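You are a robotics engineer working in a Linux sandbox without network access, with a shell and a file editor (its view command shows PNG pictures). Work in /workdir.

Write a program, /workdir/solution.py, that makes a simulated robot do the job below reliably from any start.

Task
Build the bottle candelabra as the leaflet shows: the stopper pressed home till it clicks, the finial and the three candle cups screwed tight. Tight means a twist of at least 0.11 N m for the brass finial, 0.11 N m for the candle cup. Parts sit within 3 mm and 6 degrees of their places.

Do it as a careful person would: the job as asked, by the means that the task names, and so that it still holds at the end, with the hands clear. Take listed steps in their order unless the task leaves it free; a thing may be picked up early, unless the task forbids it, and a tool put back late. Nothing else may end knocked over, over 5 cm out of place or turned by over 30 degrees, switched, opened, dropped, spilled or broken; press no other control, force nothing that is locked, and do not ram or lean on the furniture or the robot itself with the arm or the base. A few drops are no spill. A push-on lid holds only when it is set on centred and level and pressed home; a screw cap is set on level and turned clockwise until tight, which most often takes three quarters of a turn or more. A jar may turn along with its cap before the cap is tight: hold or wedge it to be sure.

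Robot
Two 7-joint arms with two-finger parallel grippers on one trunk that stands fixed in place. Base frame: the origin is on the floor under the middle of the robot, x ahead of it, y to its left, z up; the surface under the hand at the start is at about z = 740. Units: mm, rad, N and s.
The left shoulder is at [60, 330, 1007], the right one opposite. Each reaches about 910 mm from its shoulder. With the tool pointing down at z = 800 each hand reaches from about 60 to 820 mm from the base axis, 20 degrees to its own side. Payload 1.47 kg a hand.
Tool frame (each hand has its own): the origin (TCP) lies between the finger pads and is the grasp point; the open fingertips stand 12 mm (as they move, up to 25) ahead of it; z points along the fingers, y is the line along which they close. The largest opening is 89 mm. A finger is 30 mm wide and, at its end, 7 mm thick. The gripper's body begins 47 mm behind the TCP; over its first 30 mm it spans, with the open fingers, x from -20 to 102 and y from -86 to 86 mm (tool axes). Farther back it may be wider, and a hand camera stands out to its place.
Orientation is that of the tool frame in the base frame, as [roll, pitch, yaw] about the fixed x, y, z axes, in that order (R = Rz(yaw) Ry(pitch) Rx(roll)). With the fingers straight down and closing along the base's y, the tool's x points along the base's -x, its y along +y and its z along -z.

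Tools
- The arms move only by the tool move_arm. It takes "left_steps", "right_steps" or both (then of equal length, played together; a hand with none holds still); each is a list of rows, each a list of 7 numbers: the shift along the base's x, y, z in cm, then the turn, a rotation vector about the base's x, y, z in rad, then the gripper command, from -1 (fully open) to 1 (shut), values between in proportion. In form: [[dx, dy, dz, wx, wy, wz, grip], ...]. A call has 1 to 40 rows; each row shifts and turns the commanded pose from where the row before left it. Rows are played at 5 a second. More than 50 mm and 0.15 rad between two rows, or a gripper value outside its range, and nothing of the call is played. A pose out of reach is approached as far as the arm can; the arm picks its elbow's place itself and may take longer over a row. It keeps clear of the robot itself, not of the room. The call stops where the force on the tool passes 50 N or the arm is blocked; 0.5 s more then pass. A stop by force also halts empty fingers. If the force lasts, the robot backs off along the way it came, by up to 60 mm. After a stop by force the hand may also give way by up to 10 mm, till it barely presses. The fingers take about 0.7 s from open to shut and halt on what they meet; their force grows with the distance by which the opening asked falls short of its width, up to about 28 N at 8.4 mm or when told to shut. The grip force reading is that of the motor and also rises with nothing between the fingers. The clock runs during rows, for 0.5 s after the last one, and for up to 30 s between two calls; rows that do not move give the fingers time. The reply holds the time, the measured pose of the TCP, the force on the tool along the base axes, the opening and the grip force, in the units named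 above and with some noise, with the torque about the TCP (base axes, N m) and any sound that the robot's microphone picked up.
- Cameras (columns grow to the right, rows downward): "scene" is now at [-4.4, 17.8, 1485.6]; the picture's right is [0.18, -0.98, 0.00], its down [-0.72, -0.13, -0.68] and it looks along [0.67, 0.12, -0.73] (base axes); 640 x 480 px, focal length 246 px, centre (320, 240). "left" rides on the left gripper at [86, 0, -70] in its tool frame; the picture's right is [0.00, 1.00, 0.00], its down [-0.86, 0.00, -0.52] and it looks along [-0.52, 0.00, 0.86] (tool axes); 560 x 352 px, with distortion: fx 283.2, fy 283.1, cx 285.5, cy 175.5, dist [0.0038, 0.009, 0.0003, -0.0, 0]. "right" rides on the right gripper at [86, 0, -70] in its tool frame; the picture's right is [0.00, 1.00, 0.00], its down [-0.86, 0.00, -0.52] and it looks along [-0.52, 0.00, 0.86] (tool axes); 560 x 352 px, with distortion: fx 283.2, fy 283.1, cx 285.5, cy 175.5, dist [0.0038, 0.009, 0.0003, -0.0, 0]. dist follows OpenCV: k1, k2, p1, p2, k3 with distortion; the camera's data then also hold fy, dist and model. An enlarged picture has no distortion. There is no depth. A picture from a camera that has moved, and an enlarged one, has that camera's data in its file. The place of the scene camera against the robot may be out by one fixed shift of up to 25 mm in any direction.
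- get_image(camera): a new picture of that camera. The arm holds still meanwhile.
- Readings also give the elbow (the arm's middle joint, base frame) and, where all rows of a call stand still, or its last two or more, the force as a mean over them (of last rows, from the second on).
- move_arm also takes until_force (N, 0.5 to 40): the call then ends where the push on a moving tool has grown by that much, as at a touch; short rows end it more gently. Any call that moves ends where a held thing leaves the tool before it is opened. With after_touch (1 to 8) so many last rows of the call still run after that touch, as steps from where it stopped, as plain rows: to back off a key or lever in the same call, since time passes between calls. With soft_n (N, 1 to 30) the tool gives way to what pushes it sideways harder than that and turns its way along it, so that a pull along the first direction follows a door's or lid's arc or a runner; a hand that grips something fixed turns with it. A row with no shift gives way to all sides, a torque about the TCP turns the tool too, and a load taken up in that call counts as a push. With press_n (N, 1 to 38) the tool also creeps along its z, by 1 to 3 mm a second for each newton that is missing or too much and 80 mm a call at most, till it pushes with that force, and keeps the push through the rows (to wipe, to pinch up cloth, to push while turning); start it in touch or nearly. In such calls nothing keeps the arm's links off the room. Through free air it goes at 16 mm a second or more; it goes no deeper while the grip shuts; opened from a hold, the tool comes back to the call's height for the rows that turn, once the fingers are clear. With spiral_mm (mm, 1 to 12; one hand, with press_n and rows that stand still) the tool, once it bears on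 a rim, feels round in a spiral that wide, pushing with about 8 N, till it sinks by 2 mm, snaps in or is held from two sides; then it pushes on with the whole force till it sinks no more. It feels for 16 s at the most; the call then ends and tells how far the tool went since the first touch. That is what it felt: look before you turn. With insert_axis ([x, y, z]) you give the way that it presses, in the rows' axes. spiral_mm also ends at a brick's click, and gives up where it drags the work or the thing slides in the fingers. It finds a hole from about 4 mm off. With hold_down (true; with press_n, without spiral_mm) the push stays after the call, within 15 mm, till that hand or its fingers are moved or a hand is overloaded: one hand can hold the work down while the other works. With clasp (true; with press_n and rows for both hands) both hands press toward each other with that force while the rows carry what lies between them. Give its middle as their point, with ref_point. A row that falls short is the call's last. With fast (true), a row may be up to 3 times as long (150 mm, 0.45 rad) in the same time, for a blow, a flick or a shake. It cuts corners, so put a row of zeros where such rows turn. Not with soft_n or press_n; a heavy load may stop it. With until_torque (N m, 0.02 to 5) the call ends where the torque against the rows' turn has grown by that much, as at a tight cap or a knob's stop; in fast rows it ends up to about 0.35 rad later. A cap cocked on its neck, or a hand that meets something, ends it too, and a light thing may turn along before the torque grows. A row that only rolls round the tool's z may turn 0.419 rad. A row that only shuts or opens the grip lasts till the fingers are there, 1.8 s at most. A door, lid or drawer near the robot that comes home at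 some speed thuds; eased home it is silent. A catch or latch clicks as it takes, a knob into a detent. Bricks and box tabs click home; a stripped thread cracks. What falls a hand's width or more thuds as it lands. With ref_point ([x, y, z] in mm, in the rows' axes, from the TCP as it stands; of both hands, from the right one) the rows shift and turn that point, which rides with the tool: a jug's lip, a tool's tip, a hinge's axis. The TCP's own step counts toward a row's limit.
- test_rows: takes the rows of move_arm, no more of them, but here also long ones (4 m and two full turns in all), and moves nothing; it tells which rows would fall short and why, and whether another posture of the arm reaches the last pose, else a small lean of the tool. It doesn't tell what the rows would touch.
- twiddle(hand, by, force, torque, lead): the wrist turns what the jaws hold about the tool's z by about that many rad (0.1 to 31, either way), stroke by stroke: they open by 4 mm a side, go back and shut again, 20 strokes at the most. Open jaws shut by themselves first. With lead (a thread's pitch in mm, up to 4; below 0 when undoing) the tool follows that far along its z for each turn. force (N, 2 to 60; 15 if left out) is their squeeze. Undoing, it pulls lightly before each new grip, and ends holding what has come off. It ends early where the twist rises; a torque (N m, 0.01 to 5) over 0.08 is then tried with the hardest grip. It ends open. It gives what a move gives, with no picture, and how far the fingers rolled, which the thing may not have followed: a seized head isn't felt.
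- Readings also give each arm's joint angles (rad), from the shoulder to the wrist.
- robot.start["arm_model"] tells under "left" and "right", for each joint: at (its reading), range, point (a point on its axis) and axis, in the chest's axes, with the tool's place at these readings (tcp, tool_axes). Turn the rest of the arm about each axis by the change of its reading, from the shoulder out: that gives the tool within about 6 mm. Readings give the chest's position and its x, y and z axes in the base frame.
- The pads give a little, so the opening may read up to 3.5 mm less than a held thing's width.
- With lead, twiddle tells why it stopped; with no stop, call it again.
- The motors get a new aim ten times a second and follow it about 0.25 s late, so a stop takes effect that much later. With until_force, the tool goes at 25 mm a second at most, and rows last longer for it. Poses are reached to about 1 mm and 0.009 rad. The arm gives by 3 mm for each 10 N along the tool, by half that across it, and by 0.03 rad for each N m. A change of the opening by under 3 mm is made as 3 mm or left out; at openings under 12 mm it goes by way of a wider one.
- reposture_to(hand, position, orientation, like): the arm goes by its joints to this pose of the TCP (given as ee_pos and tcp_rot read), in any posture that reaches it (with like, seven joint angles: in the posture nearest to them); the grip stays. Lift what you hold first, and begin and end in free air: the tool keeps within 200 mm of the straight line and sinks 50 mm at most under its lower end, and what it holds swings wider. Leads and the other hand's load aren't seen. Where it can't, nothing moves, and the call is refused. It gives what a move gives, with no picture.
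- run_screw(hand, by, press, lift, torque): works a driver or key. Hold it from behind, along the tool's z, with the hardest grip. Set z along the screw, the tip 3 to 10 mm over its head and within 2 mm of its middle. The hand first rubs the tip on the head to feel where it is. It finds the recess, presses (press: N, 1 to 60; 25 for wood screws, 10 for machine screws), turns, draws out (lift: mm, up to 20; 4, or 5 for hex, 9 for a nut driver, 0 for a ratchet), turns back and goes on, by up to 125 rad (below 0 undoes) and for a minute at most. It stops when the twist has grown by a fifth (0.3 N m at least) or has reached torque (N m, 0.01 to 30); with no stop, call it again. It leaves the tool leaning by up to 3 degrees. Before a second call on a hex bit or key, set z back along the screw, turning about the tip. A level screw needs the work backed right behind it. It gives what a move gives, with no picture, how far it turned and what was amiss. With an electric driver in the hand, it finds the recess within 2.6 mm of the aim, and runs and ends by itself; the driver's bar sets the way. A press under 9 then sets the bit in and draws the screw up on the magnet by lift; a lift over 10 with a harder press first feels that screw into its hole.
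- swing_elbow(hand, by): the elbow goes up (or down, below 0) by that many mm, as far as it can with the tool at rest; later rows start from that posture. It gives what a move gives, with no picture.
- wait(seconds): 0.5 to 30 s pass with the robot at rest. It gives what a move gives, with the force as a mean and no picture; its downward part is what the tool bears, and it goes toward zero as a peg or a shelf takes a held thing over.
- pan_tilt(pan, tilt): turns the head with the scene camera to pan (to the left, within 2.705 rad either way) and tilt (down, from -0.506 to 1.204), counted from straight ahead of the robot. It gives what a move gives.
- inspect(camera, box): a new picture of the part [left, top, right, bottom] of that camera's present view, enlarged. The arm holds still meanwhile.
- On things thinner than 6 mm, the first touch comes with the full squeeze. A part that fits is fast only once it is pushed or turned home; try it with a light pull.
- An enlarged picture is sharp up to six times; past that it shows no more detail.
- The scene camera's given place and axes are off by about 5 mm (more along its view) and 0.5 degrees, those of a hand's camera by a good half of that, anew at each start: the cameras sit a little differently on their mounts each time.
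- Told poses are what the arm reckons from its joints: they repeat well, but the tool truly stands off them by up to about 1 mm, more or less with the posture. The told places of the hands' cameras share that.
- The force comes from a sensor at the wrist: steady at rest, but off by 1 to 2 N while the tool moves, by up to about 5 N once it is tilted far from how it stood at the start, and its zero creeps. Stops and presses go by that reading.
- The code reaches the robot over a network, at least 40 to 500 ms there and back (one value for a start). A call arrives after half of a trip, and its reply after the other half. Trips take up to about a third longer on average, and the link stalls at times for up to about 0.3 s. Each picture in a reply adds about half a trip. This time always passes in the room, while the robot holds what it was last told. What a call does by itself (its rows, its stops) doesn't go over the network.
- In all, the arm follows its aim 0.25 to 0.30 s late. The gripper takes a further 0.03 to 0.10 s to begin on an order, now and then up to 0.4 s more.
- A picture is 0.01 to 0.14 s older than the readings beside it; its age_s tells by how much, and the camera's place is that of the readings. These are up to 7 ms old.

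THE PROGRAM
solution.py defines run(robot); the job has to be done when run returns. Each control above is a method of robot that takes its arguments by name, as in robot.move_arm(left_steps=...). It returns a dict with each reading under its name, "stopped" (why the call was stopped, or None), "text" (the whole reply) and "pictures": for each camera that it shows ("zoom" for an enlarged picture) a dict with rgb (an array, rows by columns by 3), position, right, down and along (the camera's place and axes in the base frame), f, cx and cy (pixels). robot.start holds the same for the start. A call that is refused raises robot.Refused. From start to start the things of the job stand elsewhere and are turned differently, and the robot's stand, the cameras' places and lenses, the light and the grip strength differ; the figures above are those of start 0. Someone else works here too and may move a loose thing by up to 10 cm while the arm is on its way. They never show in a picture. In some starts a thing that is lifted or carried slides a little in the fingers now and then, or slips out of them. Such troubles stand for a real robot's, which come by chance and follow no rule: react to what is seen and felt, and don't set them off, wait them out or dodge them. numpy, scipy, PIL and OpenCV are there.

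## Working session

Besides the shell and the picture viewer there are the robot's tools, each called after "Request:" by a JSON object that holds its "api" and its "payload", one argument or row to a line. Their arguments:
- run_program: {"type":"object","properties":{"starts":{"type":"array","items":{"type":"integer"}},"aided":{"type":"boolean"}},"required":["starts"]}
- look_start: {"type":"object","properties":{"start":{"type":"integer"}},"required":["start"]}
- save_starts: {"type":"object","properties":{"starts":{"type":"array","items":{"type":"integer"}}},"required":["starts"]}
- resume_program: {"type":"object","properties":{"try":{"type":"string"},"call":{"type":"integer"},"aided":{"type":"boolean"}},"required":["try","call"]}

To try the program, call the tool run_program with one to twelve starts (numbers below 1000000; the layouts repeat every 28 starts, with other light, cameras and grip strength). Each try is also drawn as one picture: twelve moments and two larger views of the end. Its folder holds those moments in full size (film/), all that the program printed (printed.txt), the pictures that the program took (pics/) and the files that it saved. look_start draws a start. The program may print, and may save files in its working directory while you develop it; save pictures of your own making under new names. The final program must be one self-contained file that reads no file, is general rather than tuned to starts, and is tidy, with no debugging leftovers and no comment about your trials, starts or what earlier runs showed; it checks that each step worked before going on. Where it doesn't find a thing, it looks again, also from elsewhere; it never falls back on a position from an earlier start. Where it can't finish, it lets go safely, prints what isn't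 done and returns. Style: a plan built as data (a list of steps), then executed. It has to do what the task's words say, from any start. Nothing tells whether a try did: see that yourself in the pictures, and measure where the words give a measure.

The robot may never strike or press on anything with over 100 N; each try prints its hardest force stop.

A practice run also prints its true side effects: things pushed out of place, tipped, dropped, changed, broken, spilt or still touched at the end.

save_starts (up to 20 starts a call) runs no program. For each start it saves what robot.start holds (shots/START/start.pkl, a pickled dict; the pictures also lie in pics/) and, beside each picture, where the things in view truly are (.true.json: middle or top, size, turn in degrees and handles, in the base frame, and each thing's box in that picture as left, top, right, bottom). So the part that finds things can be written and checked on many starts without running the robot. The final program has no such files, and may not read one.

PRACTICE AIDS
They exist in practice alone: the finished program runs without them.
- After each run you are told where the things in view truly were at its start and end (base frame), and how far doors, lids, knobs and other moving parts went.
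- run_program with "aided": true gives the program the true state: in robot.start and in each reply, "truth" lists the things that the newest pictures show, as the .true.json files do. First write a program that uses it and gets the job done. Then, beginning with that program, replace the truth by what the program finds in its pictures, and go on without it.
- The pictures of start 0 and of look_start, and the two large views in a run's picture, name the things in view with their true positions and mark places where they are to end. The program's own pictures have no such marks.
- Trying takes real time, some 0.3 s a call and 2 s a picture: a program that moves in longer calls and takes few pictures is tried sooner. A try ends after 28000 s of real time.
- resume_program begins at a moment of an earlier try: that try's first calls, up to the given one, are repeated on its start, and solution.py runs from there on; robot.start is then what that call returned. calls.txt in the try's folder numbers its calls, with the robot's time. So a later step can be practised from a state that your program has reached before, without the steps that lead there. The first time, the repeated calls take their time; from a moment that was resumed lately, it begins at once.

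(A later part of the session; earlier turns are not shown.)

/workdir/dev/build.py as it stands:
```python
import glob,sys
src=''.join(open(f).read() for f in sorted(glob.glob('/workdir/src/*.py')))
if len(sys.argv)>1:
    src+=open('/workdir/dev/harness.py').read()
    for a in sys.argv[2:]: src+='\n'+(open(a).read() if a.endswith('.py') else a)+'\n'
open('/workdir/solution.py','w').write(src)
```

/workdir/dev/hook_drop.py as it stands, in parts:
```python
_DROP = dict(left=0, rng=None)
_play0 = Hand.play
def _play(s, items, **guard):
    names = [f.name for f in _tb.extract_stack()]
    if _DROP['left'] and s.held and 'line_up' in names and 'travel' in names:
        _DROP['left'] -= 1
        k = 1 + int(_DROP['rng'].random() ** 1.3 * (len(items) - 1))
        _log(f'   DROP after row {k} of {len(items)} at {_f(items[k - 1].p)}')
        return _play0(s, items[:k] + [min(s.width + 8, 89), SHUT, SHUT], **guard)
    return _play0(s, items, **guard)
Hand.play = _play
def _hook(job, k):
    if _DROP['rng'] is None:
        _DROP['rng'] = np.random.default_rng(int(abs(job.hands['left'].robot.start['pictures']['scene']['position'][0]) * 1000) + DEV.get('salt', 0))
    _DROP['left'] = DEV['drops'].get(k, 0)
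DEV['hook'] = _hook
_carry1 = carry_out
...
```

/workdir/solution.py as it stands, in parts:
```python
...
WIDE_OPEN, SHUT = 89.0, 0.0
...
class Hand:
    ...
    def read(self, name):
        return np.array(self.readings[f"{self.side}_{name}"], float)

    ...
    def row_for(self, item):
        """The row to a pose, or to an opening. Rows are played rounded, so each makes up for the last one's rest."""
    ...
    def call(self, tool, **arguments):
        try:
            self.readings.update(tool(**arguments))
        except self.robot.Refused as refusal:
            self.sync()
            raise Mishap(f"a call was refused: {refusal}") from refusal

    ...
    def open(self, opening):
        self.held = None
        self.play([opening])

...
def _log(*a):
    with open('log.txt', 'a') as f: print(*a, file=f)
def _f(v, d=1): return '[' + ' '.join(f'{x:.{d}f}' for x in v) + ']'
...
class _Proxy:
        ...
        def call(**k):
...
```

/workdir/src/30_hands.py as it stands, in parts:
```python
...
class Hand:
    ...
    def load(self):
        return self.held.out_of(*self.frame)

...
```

```bash
cd /workdir; ls runs | tr '\n' ' '; echo; grep -l "slipped" runs/0[0-2]*/printed.txt | tr '\n' ' '; echo; cat dev/harness.py; cat dev/lg.sh
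```

```text
002_start1 004_start1 005_start1 006_start1 007_start1 008_start1 009_start1 010_start1 011_start1 012_start1 013_start1 014_start1 015_start1 016_start1 017_start0 017_start2 017_start3 017_start4 017_start5 017_start6 018_start2 018_start3 018_start4 018_start5 019_start2 019_start3 019_start4 019_start5 020_start2 020_start3 020_start4 020_start5 021_start10 021_start11 021_start12 021_start5 021_start6 021_start7 021_start8 021_start9 022_start0 022_start10 022_start11 022_start12 022_start2 022_start3 022_start4 022_start5 022_start6 022_start7 022_start8 022_start9 023_start0 023_start2 023_start3 023_start4 024_start1 024_start10 024_start7 024_start9 025_start1 025_start10 025_start7 025_start9 026_start1 026_start10 026_start7 026_start9 027_start1 028_start1 028_start10 028_start7 028_start9 029_start2 029_start5 029_start6 029_start8 030_start11 030_start12 030_start3 030_start4 031_start0 031_start11 031_start3 031_start4 



# ================================================================ DEV HARNESS
import pickle as _pk, os as _os, time as _time, traceback as _tb, json as _json
np.set_printoptions(precision=1, suppress=True, linewidth=250)
_real_run = run
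_D = dict(n=0, looks=0, truth=[], t=0.0, job=None)
_NAMES = {v: k for k, v in dict(FOOT=FOOT, BOTTLE=BOTTLE, STOPPER=STOPPER, BRACKET=BRACKET, FINIAL=FINIAL, PAN=PAN, CUP=CUP, CANDLE=CANDLE, STUD=STUD).items()}
_TN = dict(FOOT='foot', BOTTLE='banded bottle', STOPPER='stopper', BRACKET='bracket', FINIAL='finial', PAN='drip pan', CUP='cup', CANDLE='red candle', STUD='bracket')
DEV = dict(stop_after=None, resume=None, save=True)
def _log(*a):
    with open('log.txt', 'a') as f: print(*a, file=f)
def _f(v, d=1): return '[' + ' '.join(f'{x:.{d}f}' for x in v) + ']'
def _dump(b): return b and (_NAMES.get(b.shape), b.p, b.R, b.match)
def _undump(t): return t and Body(globals()[t[0]], *t[1:])
def _true(body):
    nm = _NAMES.get(body.shape); c = [x for x in _D['truth'] if _TN[nm] in x['name']]
    if not c: return ''
    x = min(c, key=lambda x: np.linalg.norm(np.array(x['centre']) - body.middle)); p = np.array(x['centre'], float)
    if nm in ('BRACKET', 'STUD'):
        p = p - 18 * heading(x['yaw'] + 90)
        if nm == 'STUD': p = min((p + ARM * heading(x['yaw'] + 90 + 120 * k) for k in range(3)), key=lambda q: np.linalg.norm(q - body.middle))
    return f" | true {_f(p[:2], 0)} z{_f(x['foot_top_z'], 0)} yaw {x.get('yaw')} tilt {x.get('tilt')}"
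class _Proxy:
    def __init__(s, r): s.r = r; s.start = r.start; s.Refused = r.Refused
    def __getattr__(s, name):
        def call(**k):
            try: r = getattr(s.r, name)(**k)
            except s.r.Refused as e: _log('REFUSED', name, e, str(k)[:600]); raise
            _D['n'] += 1; _D['t'] = r.get('time', _D['t']); _D['last'] = r
            if r.get('truth'): _D['truth'] = r['truth']
            if name in ('reposture_to', 'swing_elbow'):
                h = k['hand']; _log(f"#{_D['n']} [{_D['t']:.0f}] {name} {h} p={_f(r[h+'_ee_pos'])} E={_f(r[h+'_elbow'],0)} q={_f(r[h+'_joint angles'],2)}", r['stopped'], *[l[:120] for l in r['text'].split('\n') if not l.startswith(('left', 'right', 'chest', 'head', 'time', 'stopped'))])
            if name == 'move_arm':
                h = 'left' if 'left_steps' in k else 'right'; hand = _D['job'].hands[h]; rows = k[h + '_steps']
                p = np.array(r[h + '_ee_pos']); R = Rotation.from_euler('xyz', r[h + '_tcp_rot']).as_matrix()
                extra = [l[:120] for l in r['text'].split('\n') if not l.startswith(('left', 'right', 'chest', 'head', 'time', 'stopped'))]
                who = [f.name for f in _tb.extract_stack()[:-1] if f.name not in ('play', 'move', 'call', 'lift', 'open', 'wrapped')][-1]
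                _log(f"#{_D['n']} [{_D['t']:.0f}] {who} {h[0]}{len(rows)} p={_f(p)} e={_f(p - hand.aim.p)} az={np.degrees(np.arctan2(R[0,1],-R[1,1])):.1f}/{hand.aim.azimuth:.0f} t={np.degrees(np.arctan2(R[2,0],-R[2,2])):.1f}",
                     f"F={_f(r[h+'_ft_force'])} T={_f(r[h+'_torque'],2)} w={r[h+'_width']}", (r['stopped'] or '')[11:90], *extra, _true(hand.held.out_of(p, R)) if hand.held else '', f"|| E={_f(r[h+'_elbow'],0)} q={_f(r[h+'_joint angles'],2)}")
            return r
        return call
_locate0 = Bench.locate
def _locate(s, hand, guess, slack, reach=4.0, variants=()):
    global SEEN
    least = SEEN; SEEN = -1; b = _locate0(s, hand, guess, slack, reach, variants); SEEN = least; _D['looks'] += 1; k = _D['looks']
    who = _tb.extract_stack()[-2].name; tool = b.within(*hand.frame)
    _log(f"   L{k} {who} {_NAMES[b.shape]} m={b.match:.2f}{' FAIL' * (b.match < least)} p={_f(b.p)} d={_f(b.p - guess.p)} lean={b.lean:.1f} yaw={b.yaw:.1f} tool={_f(tool.p)}{_true(b)}")
    if DEV['save']:
        pic = hand.readings['pictures']['zoom']; _os.makedirs('L', exist_ok=True)
        cv2.imwrite(f'L/{k}.png', np.asarray(pic['rgb'])[..., ::-1])
        _pk.dump(dict(f=pic['f'], cx=pic['cx'], cy=pic['cy'], frame=hand.frame, width=hand.width, camera=hand.camera, side=hand.side, who=who, guess=_dump(guess), fit=_dump(b), slack=slack, reach=reach,
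                      others=[_dump(o) for o in s.bodies(but=guess) if not (guess.shape is STUD and o.shape is BRACKET)] + ([_dump(hand.load)] if hand.held and hand.held.shape is not guess.shape else []), truth=_D['truth']), open(f'L/{k}.pkl', 'wb'))
    return b if b.match >= least else None
Bench.locate = _locate
_view0 = Hand.view
def _view(s, box, with_fingers=True):
    v = _view0(s, box, with_fingers)
    if any(box is b for b in LOOKOUT_BOXES):
        k = _D['S'] = _D.get('S', 0) + 1; pic = s.readings['pictures']['zoom']; _os.makedirs('L', exist_ok=True)
        if s.robot.start.get('truth') and box is LOOKOUT_BOXES[-1] and k <= 4: s.robot.get_image(camera=s.side)
        cv2.imwrite(f'L/S{k}.png', np.asarray(pic['rgb'])[..., ::-1])
        _pk.dump(dict(f=pic['f'], cx=pic['cx'], cy=pic['cy'], frame=s.frame, width=s.width, camera=s.camera, side=s.side, truth=_D['truth'], built=[_dump(_D['job'].body(n)) for n in _D['job'].built], names=list(_D['job'].built)), open(f'L/S{k}.pkl', 'wb'))
    return v
Hand.view = _view
_survey0 = Bench.survey
def _survey(s):
    t = _time.process_time(); _survey0(s)
    _log(f"   SURVEY (S{_D.get('S')}) cpu {_time.process_time() - t:.0f}")
    for b in s.loose: _log(f"      {_NAMES[b.shape]} m={b.match:.2f} p={_f(b.p)} lean={b.lean:.0f} yaw={b.yaw:.0f}{_true(b)}")
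Bench.survey = _survey
PLAN[1] = (PLAN[1][0], _survey)
_mi = Mishap.__init__
def _mishap(s, *a): _log('   MISHAP', *a); _mi(s, *a)
Mishap.__init__ = _mishap
def _state(job):
    return dict(loose=[_dump(b) for b in job.loose], built=list(job.built), anchors={k: _dump(b) for k, b in job.anchors.items()}, steadier=job.steadier and job.steadier.side, homes=[_dump(b) for b in job.homes], stale=job.stale, begun=set(job.begun),
                hands={k: dict(camera=h.camera, opening=h.opening, held=_dump(h.held), aim=(h.aim.p, h.aim.azimuth, h.aim.tilt), sent=h.sent) for k, h in job.hands.items()}, n=_D['n'])
def _restore(job, st):
    job.loose = [_undump(t) for t in st['loose']]; job.built = st['built']; job.anchors = {k: _undump(t) for k, t in st['anchors'].items()}; job.steadier = job.hands.get(st['steadier']); job.homes = [_undump(t) for t in st['homes']]; job.stale = st["stale"]; job.begun = st.get("begun", set(st["built"]) - {"foot"}); _D['n'] = st['n']
    for k, h in job.hands.items():
        x = st['hands'][k]; h.camera, h.opening, h.held, h.aim, h.sent = x['camera'], x['opening'], _undump(x['held']), Pose(*x['aim']), x['sent']
_carry0 = carry_out
def carry_out(job, words, *rest):
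    _D['job'] = job; k = [s[0] for s in PLAN].index(words)
    if DEV['resume']:
        path, first = DEV['resume']
        if k < first: return True
        if k == first: _restore(job, _pk.load(open(f'{path}/L/state{k}.pkl', 'rb')))
    _os.makedirs('L', exist_ok=True); _pk.dump(_state(job), open(f'L/state{k}.pkl', 'wb'))
    _log(f"== {k} {words} (call {_D['n']}, t {_D['t']:.0f})")
    if DEV.get('hook'): DEV['hook'](job, k)
    ok = _carry0(job, words, *rest)
    if k == DEV['stop_after']: raise SystemExit
    return ok
def run(robot):
    open('log.txt', 'w').close()
    try: _real_run(_Proxy(robot))
    except SystemExit: pass
    except Exception: _log(_tb.format_exc()); print(_tb.format_exc()[-600:])
#!/bin/bash
# lg.sh run from to [all]
sed -E 's/ \|\| E=/ E=/; s/ tool=\[[^]]*\]//; s/ T=\[[^]]*\]//g; s/\(the readings.*measured one//' /workdir/runs/$1/log.txt | awk -v a="$2" -v b="$3" '/^== /{s=$2} s>=a && s<=b' | grep -v -E "look_round|settle|^      [A-Z]+ m=0.(8|9).* lean=[0-9] " | if [ -z "$4" ]; then sed -E 's/ E=.*//' | grep -v -E "reposture_to"; else cat; fi | cut -c1-${W:-190}
```

```bash
cd /workdir && python3 dev/build.py dev && python3 -c "import ast;ast.parse(open('solution.py').read())" && tail -3 solution.py
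```

```text
    try: _real_run(_Proxy(robot))
    except SystemExit: pass
    except Exception: _log(_tb.format_exc()); print(_tb.format_exc()[-600:])
```

Request:
{"api": "run_program", "payload": {
  "starts": [13,14,15,16]
}}

```text
start 13: the program ran to its end; ended at 1481 s after 590 calls; force stops 0; side effects: none; picture: runs/032_start13/film.png
truly, at the start (base frame, mm): small banded bottle middle [710.0, 210.0, 824.0], turned 0.0 degrees; three-armed bracket middle [663.0, 315.0, 775.0], turned -90.0 degrees; drip pan middle [575.0, -65.0, 754.0], turned 0.0 degrees; short red candle middle [725.0, -80.0, 784.0], turned 0.0 degrees; drip pan middle [575.0, -143.0, 754.0], turned 0.0 degrees; short red candle middle [725.0, -145.0, 784.0], turned 0.0 degrees; drip pan middle [575.0, -221.0, 754.0], turned 0.0 degrees; short red candle middle [725.0, -210.0, 784.0], turned 0.0 degrees; brass stopper middle [575.0, 205.0, 779.0], turned 0.0 degrees; brass finial middle [570.0, 135.0, 765.0], turned 0.0 degrees; candle cup middle [647.0, -75.0, 765.0], turned 0.0 degrees; candle cup middle [647.0, -145.0, 765.0], turned 0.0 degrees; candle cup middle [647.0, -215.0, 765.0], turned 0.0 degrees; work board middle [650.0, 70.0, 756.0], turned -90.0 degrees; iron foot middle [685.0, 70.0, 766.0], turned -90.0 degrees
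truly, at the end (base frame, mm): small banded bottle middle [685.0, 69.0, 834.0], turned -11.0 degrees; three-armed bracket middle [703.0, 70.0, 939.0], turned -89.0 degrees; drip pan middle [756.0, 71.0, 954.0], turned -6.0 degrees; short red candle middle [757.0, 71.0, 999.0], turned -30.0 degrees; drip pan middle [649.0, 132.0, 954.0], turned 9.0 degrees; short red candle middle [648.0, 132.0, 999.0], turned 46.0 degrees; drip pan middle [649.0, 8.0, 954.0], turned 16.0 degrees; short red candle middle [649.0, 7.0, 999.0], turned 20.0 degrees; brass stopper middle [685.0, 69.0, 915.0], turned 12.0 degrees; brass finial middle [685.0, 69.0, 953.0], turned -164.0 degrees; candle cup middle [757.0, 71.0, 968.0], turned 2.0 degrees; candle cup middle [648.0, 132.0, 968.0], turned 60.0 degrees; candle cup middle [650.0, 7.0, 968.0], turned 47.0 degrees; tea towel middle [677.0, -489.0, 761.0], its own corners [[565.0, -495.0, 741.0], [656.0, -537.0, 741.0], [805.0, -512.0, 741.0], [662.0, -516.0, 799.0]], 20% lying open; folded yellow t-shirt middle [668.0, 608.0, 771.0], turned -89.0 degrees; folded yellow t-shirt middle [679.0, 601.0, 750.0], turned -91.0 degrees
Trying to start cup 1 on its thread: the cup is not where it was seen.
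The candelabra is built.

start 14: the program ran to its end; ended at 1363 s after 581 calls; force stops 0; side effects: none; picture: runs/032_start14/film.png
truly, at the start (base frame, mm): small banded bottle middle [710.0, 210.0, 824.0], turned 0.0 degrees; three-armed bracket middle [663.0, 315.0, 775.0], turned -90.0 degrees; drip pan middle [575.0, -65.0, 754.0], turned 0.0 degrees; short red candle middle [725.0, -80.0, 784.0], turned 0.0 degrees; drip pan middle [575.0, -143.0, 754.0], turned 0.0 degrees; short red candle middle [725.0, -145.0, 784.0], turned 0.0 degrees; drip pan middle [575.0, -221.0, 754.0], turned 0.0 degrees; short red candle middle [725.0, -210.0, 784.0], turned 0.0 degrees; brass stopper middle [575.0, 205.0, 779.0], turned 0.0 degrees; brass finial middle [570.0, 135.0, 765.0], turned 0.0 degrees; candle cup middle [647.0, -75.0, 765.0], turned 0.0 degrees; candle cup middle [647.0, -145.0, 765.0], turned 0.0 degrees; candle cup middle [647.0, -215.0, 765.0], turned 0.0 degrees; work board middle [650.0, 70.0, 756.0], turned -90.0 degrees; iron foot middle [685.0, 70.0, 766.0], turned -90.0 degrees
truly, at the end (base frame, mm): small banded bottle middle [685.0, 68.0, 834.0], turned -12.0 degrees; three-armed bracket middle [704.0, 69.0, 939.0], turned -90.0 degrees; drip pan middle [757.0, 69.0, 954.0], turned -6.0 degrees; short red candle middle [758.0, 68.0, 999.0], turned -31.0 degrees; drip pan middle [651.0, 132.0, 954.0], turned 29.0 degrees; short red candle middle [650.0, 131.0, 999.0], turned 43.0 degrees; drip pan middle [649.0, 7.0, 954.0], turned 17.0 degrees; short red candle middle [650.0, 7.0, 999.0], turned 20.0 degrees; brass stopper middle [685.0, 68.0, 915.0], turned 11.0 degrees; brass finial middle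 [685.0, 68.0, 953.0], turned -112.0 degrees; candle cup middle [758.0, 68.0, 968.0], turned -4.0 degrees; candle cup middle [650.0, 131.0, 968.0], turned 60.0 degrees; candle cup middle [649.0, 6.0, 968.0], turned 44.0 degrees; tea towel middle [677.0, -489.0, 761.0], its own corners [[565.0, -495.0, 741.0], [656.0, -537.0, 741.0], [805.0, -512.0, 741.0], [662.0, -516.0, 799.0]], 20% lying open; folded yellow t-shirt middle [668.0, 608.0, 771.0], turned -89.0 degrees; folded yellow t-shirt middle [679.0, 601.0, 750.0], turned -91.0 degrees
The candelabra is built.

start 15: the program ran to its end; ended at 1267 s after 563 calls; force stops 0; side effects: none; picture: runs/032_start15/film.png
truly, at the start (base frame, mm): small banded bottle middle [710.0, 210.0, 824.0], turned 0.0 degrees; three-armed bracket middle [663.0, 315.0, 775.0], turned -90.0 degrees; drip pan middle [575.0, -65.0, 754.0], turned 0.0 degrees; short red candle middle [725.0, -80.0, 784.0], turned 0.0 degrees; drip pan middle [575.0, -143.0, 754.0], turned 0.0 degrees; short red candle middle [725.0, -145.0, 784.0], turned 0.0 degrees; drip pan middle [575.0, -221.0, 754.0], turned 0.0 degrees; short red candle middle [725.0, -210.0, 784.0], turned 0.0 degrees; brass stopper middle [575.0, 205.0, 779.0], turned 0.0 degrees; brass finial middle [570.0, 135.0, 765.0], turned 0.0 degrees; candle cup middle [647.0, -75.0, 765.0], turned 0.0 degrees; candle cup middle [647.0, -145.0, 765.0], turned 0.0 degrees; candle cup middle [647.0, -215.0, 765.0], turned 0.0 degrees; work board middle [650.0, 70.0, 756.0], turned -90.0 degrees; iron foot middle [685.0, 70.0, 766.0], turned -90.0 degrees
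truly, at the end (base frame, mm): small banded bottle middle [685.0, 69.0, 834.0], turned -12.0 degrees; three-armed bracket middle [703.0, 69.0, 939.0], turned -90.0 degrees; drip pan middle [757.0, 69.0, 954.0], turned -7.0 degrees; short red candle middle [758.0, 69.0, 999.0], turned -32.0 degrees; drip pan middle [650.0, 131.0, 954.0], turned 18.0 degrees; short red candle middle [649.0, 131.0, 999.0], turned 43.0 degrees; drip pan middle [649.0, 7.0, 954.0], turned 17.0 degrees; short red candle middle [649.0, 7.0, 999.0], turned 20.0 degrees; brass stopper middle [685.0, 69.0, 915.0], turned -17.0 degrees; brass finial middle [685.0, 69.0, 953.0], turned 70.0 degrees; candle cup middle [757.0, 69.0, 968.0], turned 4.0 degrees; candle cup middle [649.0, 131.0, 968.0], turned 68.0 degrees; candle cup middle [649.0, 7.0, 968.0], turned 21.0 degrees; tea towel middle [677.0, -489.0, 761.0], its own corners [[565.0, -495.0, 741.0], [656.0, -537.0, 741.0], [805.0, -512.0, 741.0], [662.0, -516.0, 799.0]], 20% lying open; folded yellow t-shirt middle [668.0, 608.0, 771.0], turned -89.0 degrees; folded yellow t-shirt middle [679.0, 601.0, 750.0], turned -91.0 degrees
The candelabra is built.

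start 16: the program ran to its end; ended at 1258 s after 602 calls; force stops 0; side effects: none; picture: runs/032_start16/film.png
truly, at the start (base frame, mm): small banded bottle middle [710.0, 210.0, 824.0], turned 0.0 degrees; three-armed bracket middle [663.0, 315.0, 775.0], turned -90.0 degrees; drip pan middle [575.0, -65.0, 754.0], turned 0.0 degrees; short red candle middle [725.0, -80.0, 784.0], turned 0.0 degrees; drip pan middle [575.0, -143.0, 754.0], turned 0.0 degrees; short red candle middle [725.0, -145.0, 784.0], turned 0.0 degrees; drip pan middle [575.0, -221.0, 754.0], turned 0.0 degrees; short red candle middle [725.0, -210.0, 784.0], turned 0.0 degrees; brass stopper middle [575.0, 205.0, 779.0], turned 0.0 degrees; brass finial middle [570.0, 135.0, 765.0], turned 0.0 degrees; candle cup middle [647.0, -75.0, 765.0], turned 0.0 degrees; candle cup middle [647.0, -145.0, 765.0], turned 0.0 degrees; candle cup middle [647.0, -215.0, 765.0], turned 0.0 degrees
truly, at the end (base frame, mm): small banded bottle middle [685.0, 69.0, 834.0], turned -11.0 degrees; three-armed bracket middle [703.0, 68.0, 939.0], turned -89.0 degrees; drip pan middle [757.0, 70.0, 954.0], turned -6.0 degrees; short red candle middle [757.0, 69.0, 999.0], turned -32.0 degrees; drip pan middle [649.0, 130.0, 954.0], turned 9.0 degrees; short red candle middle [648.0, 130.0, 999.0], turned 44.0 degrees; drip pan middle [650.0, 6.0, 954.0], turned 18.0 degrees; short red candle middle [650.0, 6.0, 999.0], turned 20.0 degrees; brass stopper middle [685.0, 69.0, 915.0], turned 12.0 degrees; brass finial middle [685.0, 69.0, 953.0], turned 178.0 degrees; candle cup middle [757.0, 69.0, 968.0], turned -1.0 degrees; candle cup middle [648.0, 130.0, 968.0], turned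 64.0 degrees; candle cup middle [650.0, 5.0, 968.0], turned 46.0 degrees; tea towel middle [677.0, -489.0, 761.0], its own corners [[565.0, -495.0, 741.0], [656.0, -537.0, 741.0], [805.0, -512.0, 741.0], [662.0, -516.0, 799.0]], 20% lying open; folded yellow t-shirt middle [668.0, 608.0, 771.0], turned -89.0 degrees; folded yellow t-shirt middle [679.0, 601.0, 750.0], turned -91.0 degrees
Trying to set the bracket on the stopper: the part slipped out of the fingers.
The candelabra is built.
```

View /workdir/runs/032_start16/film.png

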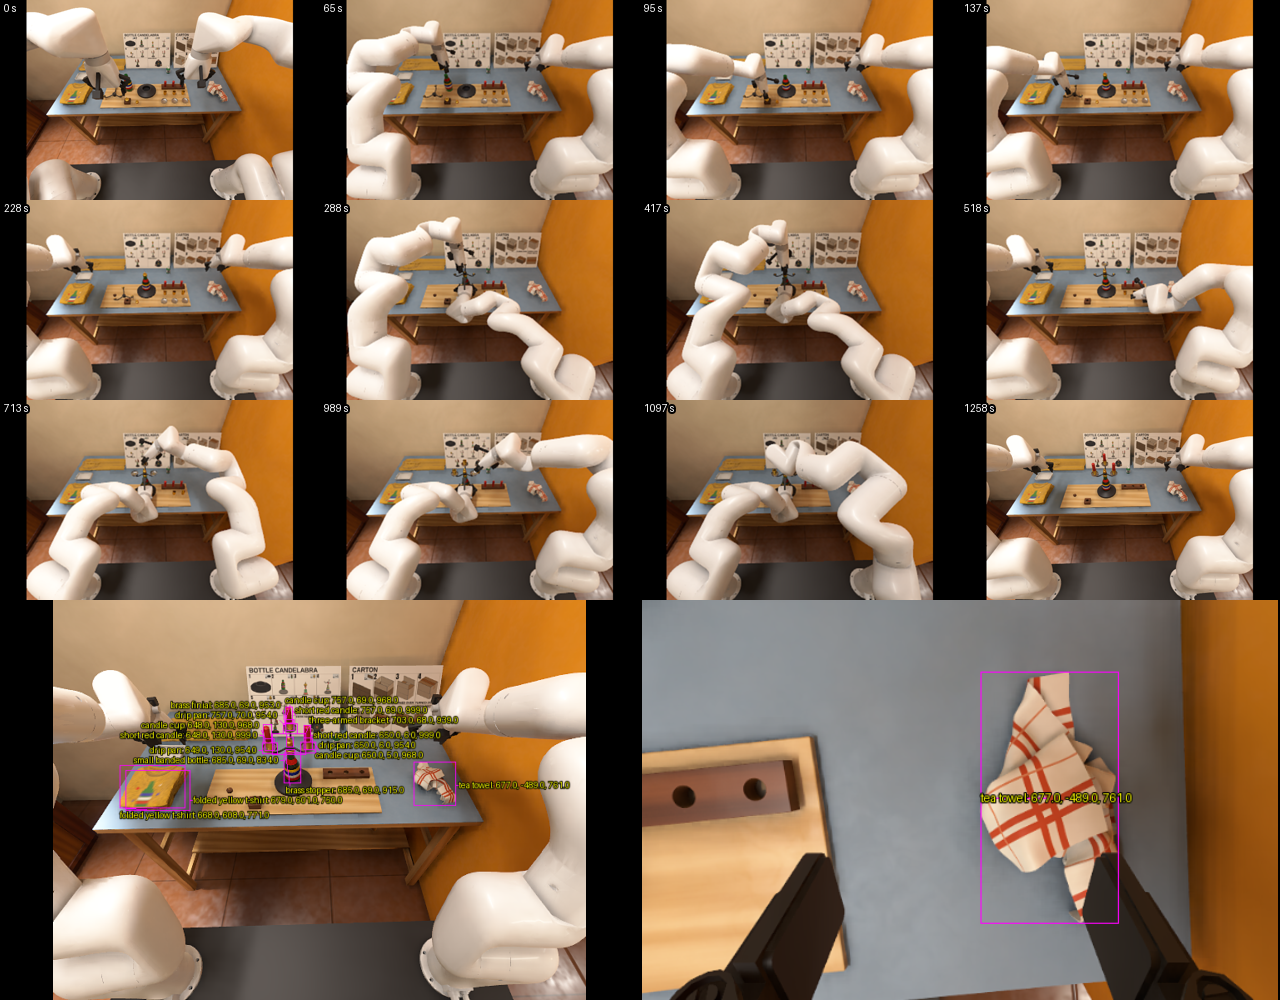

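```bash
cd /workdir; for s in 13 14 15 16; do echo "--- $s"; grep -E "MISHAP|FAIL|SURVEY|REFUSED|heard" runs/032_start$s/log.txt | cut -c1-170 | sed -E 's/p=.*heard/heard/' | head -40; done; W=170 dev/lg.sh 032_start16 5 5
```

```text
--- 13
   SURVEY (S4) cpu 45
#76 [162] press_home l2 heard: snap  || E=[296 250 1170] q=[0.28 0.
   L41 pick_up CUP m=0.00 FAIL p=[645.8 -79.4 748.6] d=[-0.9 -3.1 -0.0] lean=0.4 yaw=-0.0 tool=[-60.7 1.3 70.7]
   MISHAP the cup is not where it was seen
   SURVEY (S8) cpu 23
--- 14
   SURVEY (S4) cpu 46
#79 [162] press_home l2 heard: snap  || E=[297 248 1167] q=[0.28 0.
--- 15
   SURVEY (S4) cpu 41
#70 [135] press_home l2 heard: snap  || E=[297 250 1169] q=[0.28 0
--- 16
   SURVEY (S4) cpu 42
#74 [131] press_home l2 heard: snap  || E=[296 250 1170] q=[0.28 0
   MISHAP the part slipped out of the fingers
   L15 look_over BRACKET m=0.29 FAIL p=[683.2 70.1 921.6] d=[-1.0 -1.0 0.8] lean=0.0 yaw=71.0 tool=[-67.5 1.6 165.5]
   L16 look_over BRACKET m=0.24 FAIL p=[684.3 71.2 921.4] d=[0.0 0.0 0.6] lean=0.0 yaw=55.2 tool=[-66.1 0.7 167.1]
   SURVEY (S8) cpu 33
== 5 set the bracket on the stopper (call 75, t 133)
#76 [137] travel l17 p=[626.6 344.2 829.1] e=[-0.3 -0.1 -0.2] az=-59.9/-60 t=-0.0 F=[-0.3 0.2 0.3] w=30.3  
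   L13 pick_up BRACKET m=0.94 p=[644.5 316.2 756.4] d=[0.6 1.3 0.1] lean=0.3 yaw=0.1
#82 [144] descend l10 p=[627.6 345.2 779.7] e=[0.1 -0.4 0.3] az=-59.9/-60 t=-0.3 F=[0.0 0.6 0.6] w=30.3  
   L14 pick_up BRACKET m=0.85 p=[644.7 316.0 756.3] d=[0.2 -0.1 -0.1] lean=0.2 yaw=-0.0
#84 [146] pick_up l1 p=[627.4 345.1 779.9] e=[-0.1 -0.5 0.5] az=-59.9/-60 t=-0.3 F=[-0.3 0.3 0.4] w=6.9  
#85 [147] back_out l3 p=[627.1 345.2 829.3] e=[-0.4 -0.4 -0.1] az=-59.9/-60 t=-0.4 F=[-0.3 0.3 -1.0] w=6.9  
#86 [149] travel l12 p=[650.0 137.4 984.3] e=[-0.9 9.4 6.0] az=-59.9/-60 t=-0.1 F=[-0.2 0.5 0.7] w=0.0 row 8 (left hand): the held thing left the tool; the commanded pose
   MISHAP the part slipped out of the fingers
#87 [150] clear l1 p=[650.0 137.7 984.2] e=[0.0 0.3 -0.1] az=-59.9/-60 t=-0.1 F=[0.0 0.5 0.3] w=24.0  
#88 [154] travel l18 p=[679.5 469.8 959.9] e=[-0.5 -0.2 -0.1] az=12.6/13 t=25.1 F=[0.0 0.4 0.8] w=24.0  
#90 [160] travel l15 p=[623.4 63.2 1089.9] e=[0.6 0.1 0.1] az=7.4/7 t=41.9 F=[0.1 0.5 0.3] w=88.8  
   L15 look_over BRACKET m=0.29 FAIL p=[683.2 70.1 921.6] d=[-1.0 -1.0 0.8] lean=0.0 yaw=71.0
#92 [166] travel l10 p=[647.3 120.7 1090.1] e=[0.8 0.4 0.3] az=-52.8/-53 t=41.7 F=[-0.7 0.0 0.8] w=88.8  
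   L16 look_over BRACKET m=0.24 FAIL p=[684.3 71.2 921.4] d=[0.0 0.0 0.6] lean=0.0 yaw=55.2
#94 [172] travel l12 p=[680.3 470.6 959.9] e=[0.3 0.6 -0.1] az=12.6/13 t=24.9 F=[0.1 0.2 0.7] w=88.8  
#106 [217] travel l9 p=[573.6 216.2 921.7] e=[1.0 1.1 -0.7] az=20.8/21 t=42.1 F=[-0.3 0.5 0.2] w=88.8  
   L17 look_over BRACKET m=0.95 p=[632.8 240.7 748.0] d=[2.3 3.8 -4.9] lean=0.2 yaw=11.2
#108 [220] travel l9 p=[680.3 471.1 959.5] e=[0.3 1.1 -0.5] az=12.9/13 t=25.2 F=[-0.1 0.4 0.4] w=88.8  
#110 [224] travel r9 p=[529.0 -263.8 832.1] e=[-0.1 -1.5 -1.3] az=42.1/42 t=42.1 F=[-0.1 -0.1 0.3] w=88.8  
   L18 look_over PAN m=0.94 p=[574.9 -221.2 748.7] d=[-0.3 -0.3 0.1] lean=0.1 yaw=0.1
   SURVEY (S8) cpu 33
      PAN m=1.00 p=[574.7 -64.5 748.6] lean=0 yaw=0
#112 [228] travel r9 p=[679.5 -401.9 959.0] e=[-0.5 -1.9 -1.0] az=-5.9/-6 t=25.0 F=[-0.3 -0.1 0.4] w=88.8  
#114 [233] travel l13 p=[610.3 266.2 824.0] e=[-0.1 -0.1 -0.3] az=-48.5/-49 t=-0.1 F=[-0.3 0.4 0.4] w=30.3  
   L19 pick_up BRACKET m=0.92 p=[632.9 242.1 748.4] d=[0.1 1.3 -0.2] lean=0.2 yaw=11.3
#120 [240] descend l10 p=[610.1 267.4 774.2] e=[-0.4 -0.2 0.1] az=-48.5/-49 t=0.2 F=[-0.5 0.1 0.3] w=30.3  
   L20 pick_up BRACKET m=0.78 p=[632.6 242.2 748.3] d=[-0.3 0.1 -0.1] lean=0.3 yaw=11.3
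#122 [242] pick_up l1 p=[610.1 267.4 774.5] e=[-0.4 -0.2 0.4] az=-48.5/-49 t=0.3 F=[-0.8 0.1 1.2] w=6.9  
#123 [243] back_out l3 p=[610.1 267.5 824.4] e=[-0.4 -0.1 0.3] az=-48.4/-49 t=0.2 F=[-0.2 0.4 -1.2] w=6.9  
#124 [246] travel l11 p=[651.0 127.8 980.7] e=[-0.2 -0.4 -0.1] az=-59.6/-60 t=0.6 F=[-0.3 0.3 -1.0] w=6.9  
   L21 line_up BRACKET m=0.79 p=[668.3 98.6 954.9] d=[-0.1 -0.1 0.2] lean=0.2 yaw=0.4
   L22 line_up STOPPER m=0.87 p=[685.3 70.1 886.9] d=[1.0 -1.0 -0.1] lean=0.1 yaw=0.0
#127 [249] line_up l2 p=[668.5 99.2 980.3] e=[-0.1 -0.5 -0.1] az=-60.0/-60 t=0.9 F=[-0.2 0.4 -1.2] w=6.9  
#132 [257] descend l18 p=[668.2 99.0 946.4] e=[-0.1 -0.6 -0.0] az=-60.0/-60 t=0.9 F=[-0.4 0.8 -0.8] w=6.9  
#133 [258] set_on l1 p=[668.2 99.0 946.4] e=[-0.1 -0.6 -0.0] az=-60.0/-60 t=0.9 F=[-0.4 0.7 0.5] w=30.3  
   L23 set_on BRACKET m=0.85 p=[685.3 69.5 920.5] d=[0.0 -0.0 -0.3] lean=0.1 yaw=0.1
```

```bash
cd /workdir && ls runs/032_start14 runs/032_start14/film | head -40; python3 - <<'E'
import pickle,glob
for r in ('029_start2','029_start5','031_start0'):
    seen=[]
    for k in range(1,200):
        try: d=pickle.load(open(f'runs/{r}/L/{k}.pkl','rb'))
        except: break
        t={x['name']:x for x in d['truth']}
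        row=tuple((n[:6],tuple(x['centre']),x.get('tilt')) for n,x in t.items() if 'foot' in n or 'banded' in n)
        if row and (not seen or seen[-1][1]!=row): seen.append((k,row))
    print(r); [print('  ',s) for s in seen[:25]]
E
ls /workdir /workdir/dev | head -80
```

```text
runs/032_start14:
L
calls.txt
film
film.png
log.txt
pics
printed.txt
solution.py

runs/032_start14/film:
00_0s.png
01_66s.png
02_103s.png
03_146s.png
04_208s.png
05_305s.png
06_479s.png
07_662s.png
08_860s.png
09_1012s.png
10_1188s.png
11_1363s.png
029_start2
   (1, (('small ', (710.0, 210.0, 824.0), 0),))
   (2, (('small ', (710.0, 210.0, 824.0), 0), ('iron f', (685.0, 70.0, 766.0), 0)))
   (4, (('small ', (669.0, 96.0, 872.0), 0), ('iron f', (685.0, 70.0, 766.0), 0)))
   (6, (('small ', (685.0, 70.0, 834.0), 0), ('iron f', (685.0, 70.0, 766.0), 0)))
   (13, (('small ', (685.0, 70.0, 834.0), 0),))
   (15, (('small ', (685.0, 70.0, 834.0), 0), ('iron f', (685.0, 70.0, 766.0), 0)))
   (25, (('small ', (685.0, 69.0, 834.0), 0), ('iron f', (685.0, 70.0, 766.0), 0)))
   (31, (('small ', (685.0, 69.0, 834.0), 0),))
   (32, (('small ', (685.0, 69.0, 834.0), 0), ('iron f', (685.0, 70.0, 766.0), 0)))
   (36, (('small ', (685.0, 69.0, 834.0), 0),))
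   (38, (('small ', (685.0, 69.0, 834.0), 0), ('iron f', (685.0, 70.0, 766.0), 0)))
   (53, (('small ', (685.0, 69.0, 834.0), 0), ('iron f', (685.0, 69.0, 766.0), 0)))
   (55, (('small ', (685.0, 68.0, 834.0), 0),))
   (57, (('small ', (685.0, 68.0, 834.0), 0), ('iron f', (685.0, 69.0, 766.0), 0)))
   (58, (('small ', (685.0, 69.0, 834.0), 0), ('iron f', (685.0, 69.0, 766.0), 0)))
   (60, (('small ', (685.0, 68.0, 834.0), 0), ('iron f', (685.0, 69.0, 766.0), 0)))
   (62, (('small ', (685.0, 68.0, 834.0), 0),))
   (63, (('small ', (685.0, 68.0, 834.0), 0), ('iron f', (685.0, 69.0, 766.0), 0)))
   (73, (('small ', (685.0, 68.0, 834.0), 0),))
   (75, (('small ', (685.0, 68.0, 834.0), 0), ('iron f', (685.0, 69.0, 766.0), 0)))
   (78, (('small ', (685.0, 68.0, 834.0), 0),))
029_start5
   (1, (('small ', (710.0, 210.0, 824.0), 0),))
   (2, (('small ', (710.0, 210.0, 824.0), 0), ('iron f', (685.0, 70.0, 766.0), 0)))
   (4, (('small ', (669.0, 99.0, 871.0), 0), ('iron f', (685.0, 70.0, 766.0), 0)))
   (6, (('small ', (685.0, 69.0, 834.0), 0), ('iron f', (685.0, 70.0, 766.0), 0)))
   (13, (('small ', (686.0, 69.0, 834.0), 0),))
   (15, (('small ', (686.0, 69.0, 834.0), 0), ('iron f', (685.0, 70.0, 766.0), 0)))
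   (25, (('small ', (685.0, 69.0, 834.0), 0), ('iron f', (685.0, 70.0, 766.0), 0)))
   (31, (('small ', (685.0, 69.0, 834.0), 0),))
   (32, (('small ', (685.0, 69.0, 834.0), 0), ('iron f', (685.0, 70.0, 766.0), 0)))
   (36, (('small ', (685.0, 69.0, 834.0), 0),))
   (38, (('small ', (685.0, 69.0, 834.0), 0), ('iron f', (685.0, 70.0, 766.0), 0)))
   (44, (('small ', (686.0, 70.0, 834.0), 0), ('iron f', (685.0, 70.0, 766.0), 0)))
   (48, (('small ', (685.0, 69.0, 834.0), 0), ('iron f', (685.0, 70.0, 766.0), 0)))
   (53, (('small ', (685.0, 70.0, 834.0), 0), ('iron f', (685.0, 70.0, 766.0), 0)))
   (55, (('small ', (685.0, 69.0, 834.0), 0),))
   (57, (('small ', (685.0, 69.0, 834.0), 0), ('iron f', (685.0, 69.0, 766.0), 0)))
   (62, (('small ', (685.0, 69.0, 834.0), 0),))
   (63, (('small ', (685.0, 69.0, 834.0), 0), ('iron f', (685.0, 69.0, 766.0), 0)))
   (64, (('small ', (685.0, 69.0, 834.0), 0),))
   (65, (('small ', (685.0, 69.0, 834.0), 0), ('iron f', (685.0, 69.0, 766.0), 0)))
   (66, (('small ', (685.0, 70.0, 834.0), 0),))
   (67, (('small ', (685.0, 70.0, 834.0), 0), ('iron f', (685.0, 69.0, 766.0), 0)))
   (77, (('small ', (685.0, 70.0, 834.0), 0),))
   (79, (('small ', (685.0, 70.0, 834.0), 0), ('iron f', (685.0, 69.0, 766.0), 0)))
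   (82, (('small ', (685.0, 70.0, 834.0), 0),))
031_start0
   (1, (('small ', (710.0, 210.0, 824.0), 0), ('iron f', (685.0, 70.0, 766.0), 0)))
   (3, (('small ', (671.0, 96.0, 871.0), 0), ('iron f', (685.0, 70.0, 766.0), 0)))
   (5, (('small ', (685.0, 69.0, 834.0), 0), ('iron f', (685.0, 70.0, 766.0), 0)))
   (12, (('small ', (686.0, 69.0, 834.0), 0),))
   (14, (('small ', (686.0, 69.0, 834.0), 0), ('iron f', (685.0, 70.0, 766.0), 0)))
   (20, (('small ', (686.0, 70.0, 834.0), 0), ('iron f', (685.0, 70.0, 766.0), 0)))
   (24, (('small ', (685.0, 69.0, 834.0), 0), ('iron f', (685.0, 70.0, 766.0), 0)))
   (27, (('small ', (685.0, 69.0, 834.0), 0),))
   (28, (('small ', (685.0, 69.0, 834.0), 0), ('iron f', (685.0, 70.0, 766.0), 0)))
   (31, (('small ', (685.0, 69.0, 834.0), 0),))
   (32, (('small ', (685.0, 69.0, 834.0), 0), ('iron f', (685.0, 70.0, 766.0), 0)))
   (36, (('small ', (685.0, 69.0, 834.0), 0),))
   (38, (('small ', (685.0, 69.0, 834.0), 0), ('iron f', (685.0, 70.0, 766.0), 0)))
   (39, (('small ', (685.0, 69.0, 834.0), 0),))
   (40, (('small ', (685.0, 69.0, 834.0), 0), ('iron f', (685.0, 70.0, 766.0), 0)))
   (45, (('small ', (685.0, 69.0, 834.0), 0),))
   (46, (('small ', (685.0, 69.0, 834.0), 0), ('iron f', (685.0, 70.0, 766.0), 0)))
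   (47, (('small ', (685.0, 70.0, 834.0), 0),))
   (49, (('small ', (685.0, 70.0, 834.0), 0), ('iron f', (685.0, 70.0, 766.0), 0)))
   (52, (('small ', (685.0, 70.0, 834.0), 0),))
   (58, (('small ', (685.0, 70.0, 834.0), 0), ('iron f', (685.0, 70.0, 766.0), 0)))
   (60, (('small ', (685.0, 70.0, 834.0), 0),))
   (61, (('small ', (685.0, 70.0, 834.0), 0), ('iron f', (685.0, 70.0, 766.0), 0)))
   (63, (('small ', (685.0, 70.0, 834.0), 0),))
   (67, (('small ', (685.0, 70.0, 834.0), 0), ('iron f', (685.0, 70.0, 766.0), 0)))
/workdir:
dev
pics
runs
shots
show_truth.py
solution.py
src
start0

/workdir/dev:
build.py
bundle.py
cams.pkl
cond.py
e1.py
e10.py
e11.py
e12.py
e13.py
e14.py
e15.py
e16.py
e2.py
e3.py
e4.py
e5.py
e6.py
e7.py
e8.py
e9.py
harness.py
hook_drop.py
ikem.py
kin.py
lg.sh
lib0.py
lib1.py
mock0.py
mock1.py
mock2.py
montage.py
mounts.pkl
old_vision.py
rect.py
slides.py
vis.py
```

```bash
cd /workdir && for s in 13 14 15 16; do echo "--- $s"; awk '/^== /{if(l2)print name, l2, "||", l1; name=$2; l1="";l2=""} /stroke/{l2=l1; match($0,/T=\[[^]]*\]/); a=substr($0,RSTART,RLENGTH); match($0,/az=[^ ]*/); l1=substr($0,RSTART,RLENGTH) " " a}' runs/032_start$s/log.txt; done
```

```text
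--- 13
7 az=-58.9/-60 T=[0.05 0.00 0.24] || az=-59.0/-60 T=[0.06 -0.01 -0.02]
13 az=30.4/30 T=[0.17 -0.07 0.31] || az=30.1/30 T=[0.11 0.04 0.07]
15 az=39.2/38 T=[0.10 0.11 0.47] || az=38.6/38 T=[0.04 0.05 0.00]
17 az=30.4/30 T=[0.20 0.04 0.30] || az=30.0/30 T=[0.08 0.06 0.04]
--- 14
7 az=-58.8/-60 T=[0.03 0.04 0.17] || az=-59.2/-60 T=[0.02 0.02 0.00]
13 az=29.7/30 T=[0.07 0.02 0.37] || az=29.3/30 T=[0.02 0.10 0.13]
15 az=38.8/38 T=[-0.01 0.09 0.59] || az=38.2/38 T=[-0.03 0.09 0.09]
17 az=30.4/30 T=[0.02 0.02 0.34] || az=29.8/30 T=[0.01 0.12 0.12]
--- 15
7 az=-59.0/-60 T=[-0.10 -0.01 0.16] || az=-59.6/-60 T=[-0.09 0.01 -0.01]
13 az=30.0/30 T=[0.05 -0.05 0.24] || az=30.0/30 T=[0.04 0.02 0.05]
15 az=39.3/38 T=[-0.04 0.03 0.34] || az=38.7/38 T=[0.03 0.04 0.02]
17 az=30.6/30 T=[0.02 0.01 0.40] || az=30.0/30 T=[0.03 0.00 0.02]
--- 16
7 az=-59.0/-60 T=[-0.07 -0.08 0.15] || az=-59.0/-60 T=[-0.09 -0.06 -0.02]
13 az=30.3/30 T=[0.13 0.04 0.25] || az=29.9/30 T=[-0.03 0.10 0.01]
15 az=38.9/38 T=[0.01 0.04 0.34] || az=38.3/38 T=[-0.04 0.05 0.01]
17 az=30.0/30 T=[-0.11 0.10 0.27] || az=30.1/30 T=[0.03 0.05 0.04]
```

```bash
cd /workdir && grep -H -E "left the tool|slipped" runs/0[0-2]*/log.txt runs/032*/log.txt 2>/dev/null | cut -c1-220 | head -20; for r in runs/02[1-9]_* runs/032*; do echo -n "$(basename $r):$(grep -c '^== ' $r/log.txt 2>/dev/null) "; done; echo; grep -H "MISHAP" runs/02[3-9]*/log.txt | cut -c1-120 | sort | uniq -c | head -50
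```

```text
runs/021_start6/log.txt:[175.5] to r p=[ 641.3 -218.6  983.1] e=[0. 0. 0.] w=0.0 stopped in row 4 (right hand): the held thing left the tool; the commanded pose is now the measured one heard: thud
runs/032_start16/log.txt:#86 [149] travel l12 p=[650.0 137.4 984.3] e=[-0.9 9.4 6.0] az=-59.9/-60 t=-0.1 F=[-0.2 0.5 0.7] T=[-0.06 -0.02 -0.01] w=0.0 row 8 (left hand): the held thing left the tool; the commanded pose is
runs/032_start16/log.txt:   MISHAP the part slipped out of the fingers
021_start10:0 021_start11:0 021_start12:0 021_start5:0 021_start6:0 021_start7:0 021_start8:0 021_start9:0 022_start0: 022_start10: 022_start11: 022_start12: 022_start2: 022_start3: 022_start4: 022_start5: 022_start6: 022_start7: 022_start8: 022_start9: 023_start0:8 023_start2:8 023_start3:8 023_start4:8 024_start1:10 024_start10:10 024_start7:4 024_start9:10 025_start1:6 025_start10:6 025_start7:6 025_start9:6 026_start1:14 026_start10:14 026_start7:12 026_start9:14 027_start1:2 028_start1:23 028_start10:23 028_start7:23 028_start9:23 029_start2:23 029_start5:23 029_start6:23 029_start8:21 032_start13:23 032_start14:23 032_start15:23 032_start16:23 
      3 runs/023_start0/log.txt:   MISHAP the fingers missed the finial
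      9 runs/023_start0/log.txt:   MISHAP the left hand did not get there: out of reach
      3 runs/023_start2/log.txt:   MISHAP the fingers missed the finial
      9 runs/023_start2/log.txt:   MISHAP the left hand did not get there: out of reach
      3 runs/023_start3/log.txt:   MISHAP the fingers missed the finial
      9 runs/023_start3/log.txt:   MISHAP the left hand did not get there: out of reach
      3 runs/023_start4/log.txt:   MISHAP the fingers missed the finial
      9 runs/023_start4/log.txt:   MISHAP the left hand did not get there: out of reach
      2 runs/024_start1/log.txt:   MISHAP something is in the way to the pan
      1 runs/024_start1/log.txt:   MISHAP the bottle is not where it was seen
      1 runs/024_start1/log.txt:   MISHAP the pan does not go onto its place
      2 runs/024_start10/log.txt:   MISHAP the pan does not go onto its place
      1 runs/024_start10/log.txt:   MISHAP the pan is not where it was seen
      2 runs/024_start7/log.txt:   MISHAP no stopper is to be had
      1 runs/024_start7/log.txt:   MISHAP the stopper does not go onto its place
      3 runs/024_start9/log.txt:   MISHAP something is in the way to the pan
      8 runs/025_start1/log.txt:   MISHAP the fingers missed the bracket
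      8 runs/025_start10/log.txt:   MISHAP the fingers missed the bracket
      8 runs/025_start7/log.txt:   MISHAP the fingers missed the bracket
      8 runs/025_start9/log.txt:   MISHAP the fingers missed the bracket
      3 runs/026_start1/log.txt:   MISHAP the fingers missed the cup
      1 runs/026_start1/log.txt:   MISHAP the right hand did not get there: stopped in row 1 (right hand): the arm was blocked (
      2 runs/026_start1/log.txt:   MISHAP the right hand did not get there: stopped in row 13 (right hand): the arm was blocked;
      3 runs/026_start10/log.txt:   MISHAP the fingers missed the cup
      1 runs/026_start10/log.txt:   MISHAP the right hand did not get there: stopped in row 11 (right hand): the arm was blocked
      1 runs/026_start10/log.txt:   MISHAP the right hand did not get there: stopped in row 13 (right hand): the arm was blocked
      1 runs/026_start10/log.txt:   MISHAP the right hand did not get there: stopped in row 2 (right hand): the arm was blocked;
      2 runs/026_start7/log.txt:   MISHAP the pan is not where it was seen
      1 runs/026_start7/log.txt:   MISHAP the right hand did not get there: stopped in row 6 (right hand): the arm was blocked (
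      3 runs/026_start9/log.txt:   MISHAP the fingers missed the cup
      1 runs/028_start1/log.txt:   MISHAP the pan is not where it was seen
      1 runs/028_start10/log.txt:   MISHAP the candle does not sit on its place
      1 runs/028_start10/log.txt:   MISHAP the fingers missed the cup
      1 runs/028_start10/log.txt:   MISHAP the right hand did not get there: stopped in row 11 (right hand): the arm was blocked
      1 runs/028_start10/log.txt:   MISHAP the right hand did not get there: stopped in row 2 (right hand): the arm was blocked 
      2 runs/028_start7/log.txt:   MISHAP the fingers missed the cup
      1 runs/028_start7/log.txt:   MISHAP the right hand did not get there: stopped in row 10 (right hand): the arm was blocked;
      2 runs/028_start7/log.txt:   MISHAP the right hand did not get there: stopped in row 2 (right hand): the arm was blocked; 
      1 runs/028_start9/log.txt:   MISHAP the cup is not where it was seen
      1 runs/028_start9/log.txt:   MISHAP the fingers missed the cup
      1 runs/028_start9/log.txt:   MISHAP the right hand did not get there: stopped in row 10 (right hand): the arm was blocked 
      5 runs/029_start8/log.txt:   MISHAP the candle does not go onto its place
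      2 runs/029_start8/log.txt:   MISHAP the candle does not sit on its place
      2 runs/029_start8/log.txt:   MISHAP the right hand did not get there: out of reach
```

```bash
cd /workdir && python3 - <<'E'
s=open('dev/hook_drop.py').read()
a=s.index('def _play('); b=s.index('Hand.play = _play')
s=s[:a]+'''def _play(s, items, **guard):
    names = [f.name for f in _tb.extract_stack()]
    if _DROP['left'] and s.held and 'line_up' in names and 'travel' in names and ('back_out' not in names or _DROP['rng'].random() < .15):
        _DROP['left'] -= 1
        k = int(_DROP['rng'].random() * (len(items) - 1))
        _log(f'   DROP in row {k} of {len(items)} at {_f(items[k].p)}')
        rows = []
        for i, it in enumerate(items[:k + 3]):
            if i == k: s.opening = min(s.width + 8, 89)
            rows.append(s.row_for(it))
        s.call(s.robot.move_arm, **{f"{s.side}_steps": rows})
        return _play0(s, [SHUT, SHUT], **guard)
    return _play0(s, items, **guard)
'''+s[b:]
open('dev/hook_drop.py','w').write(s)
E
python3 dev/build.py dev dev/hook_drop.py "TRIES=5" "DEV['drops']={6:1,9:1,11:1,12:1,14:1,16:1,19:1,21:1}" "DEV['skip']=(7,13,15,17,22)" && python3 -c "import ast;ast.parse(open('solution.py').read())"
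```

```text
(no output)
```

```bash
cd /workdir && python3 dev/build.py dev dev/hook_drop.py "TRIES=5" "DEV['drops']={6:1,9:1,11:1,12:1,14:1,16:1,19:1,21:1}" "DEV['skip']=(13,15,17,22)"
```

```text
(no output)
```

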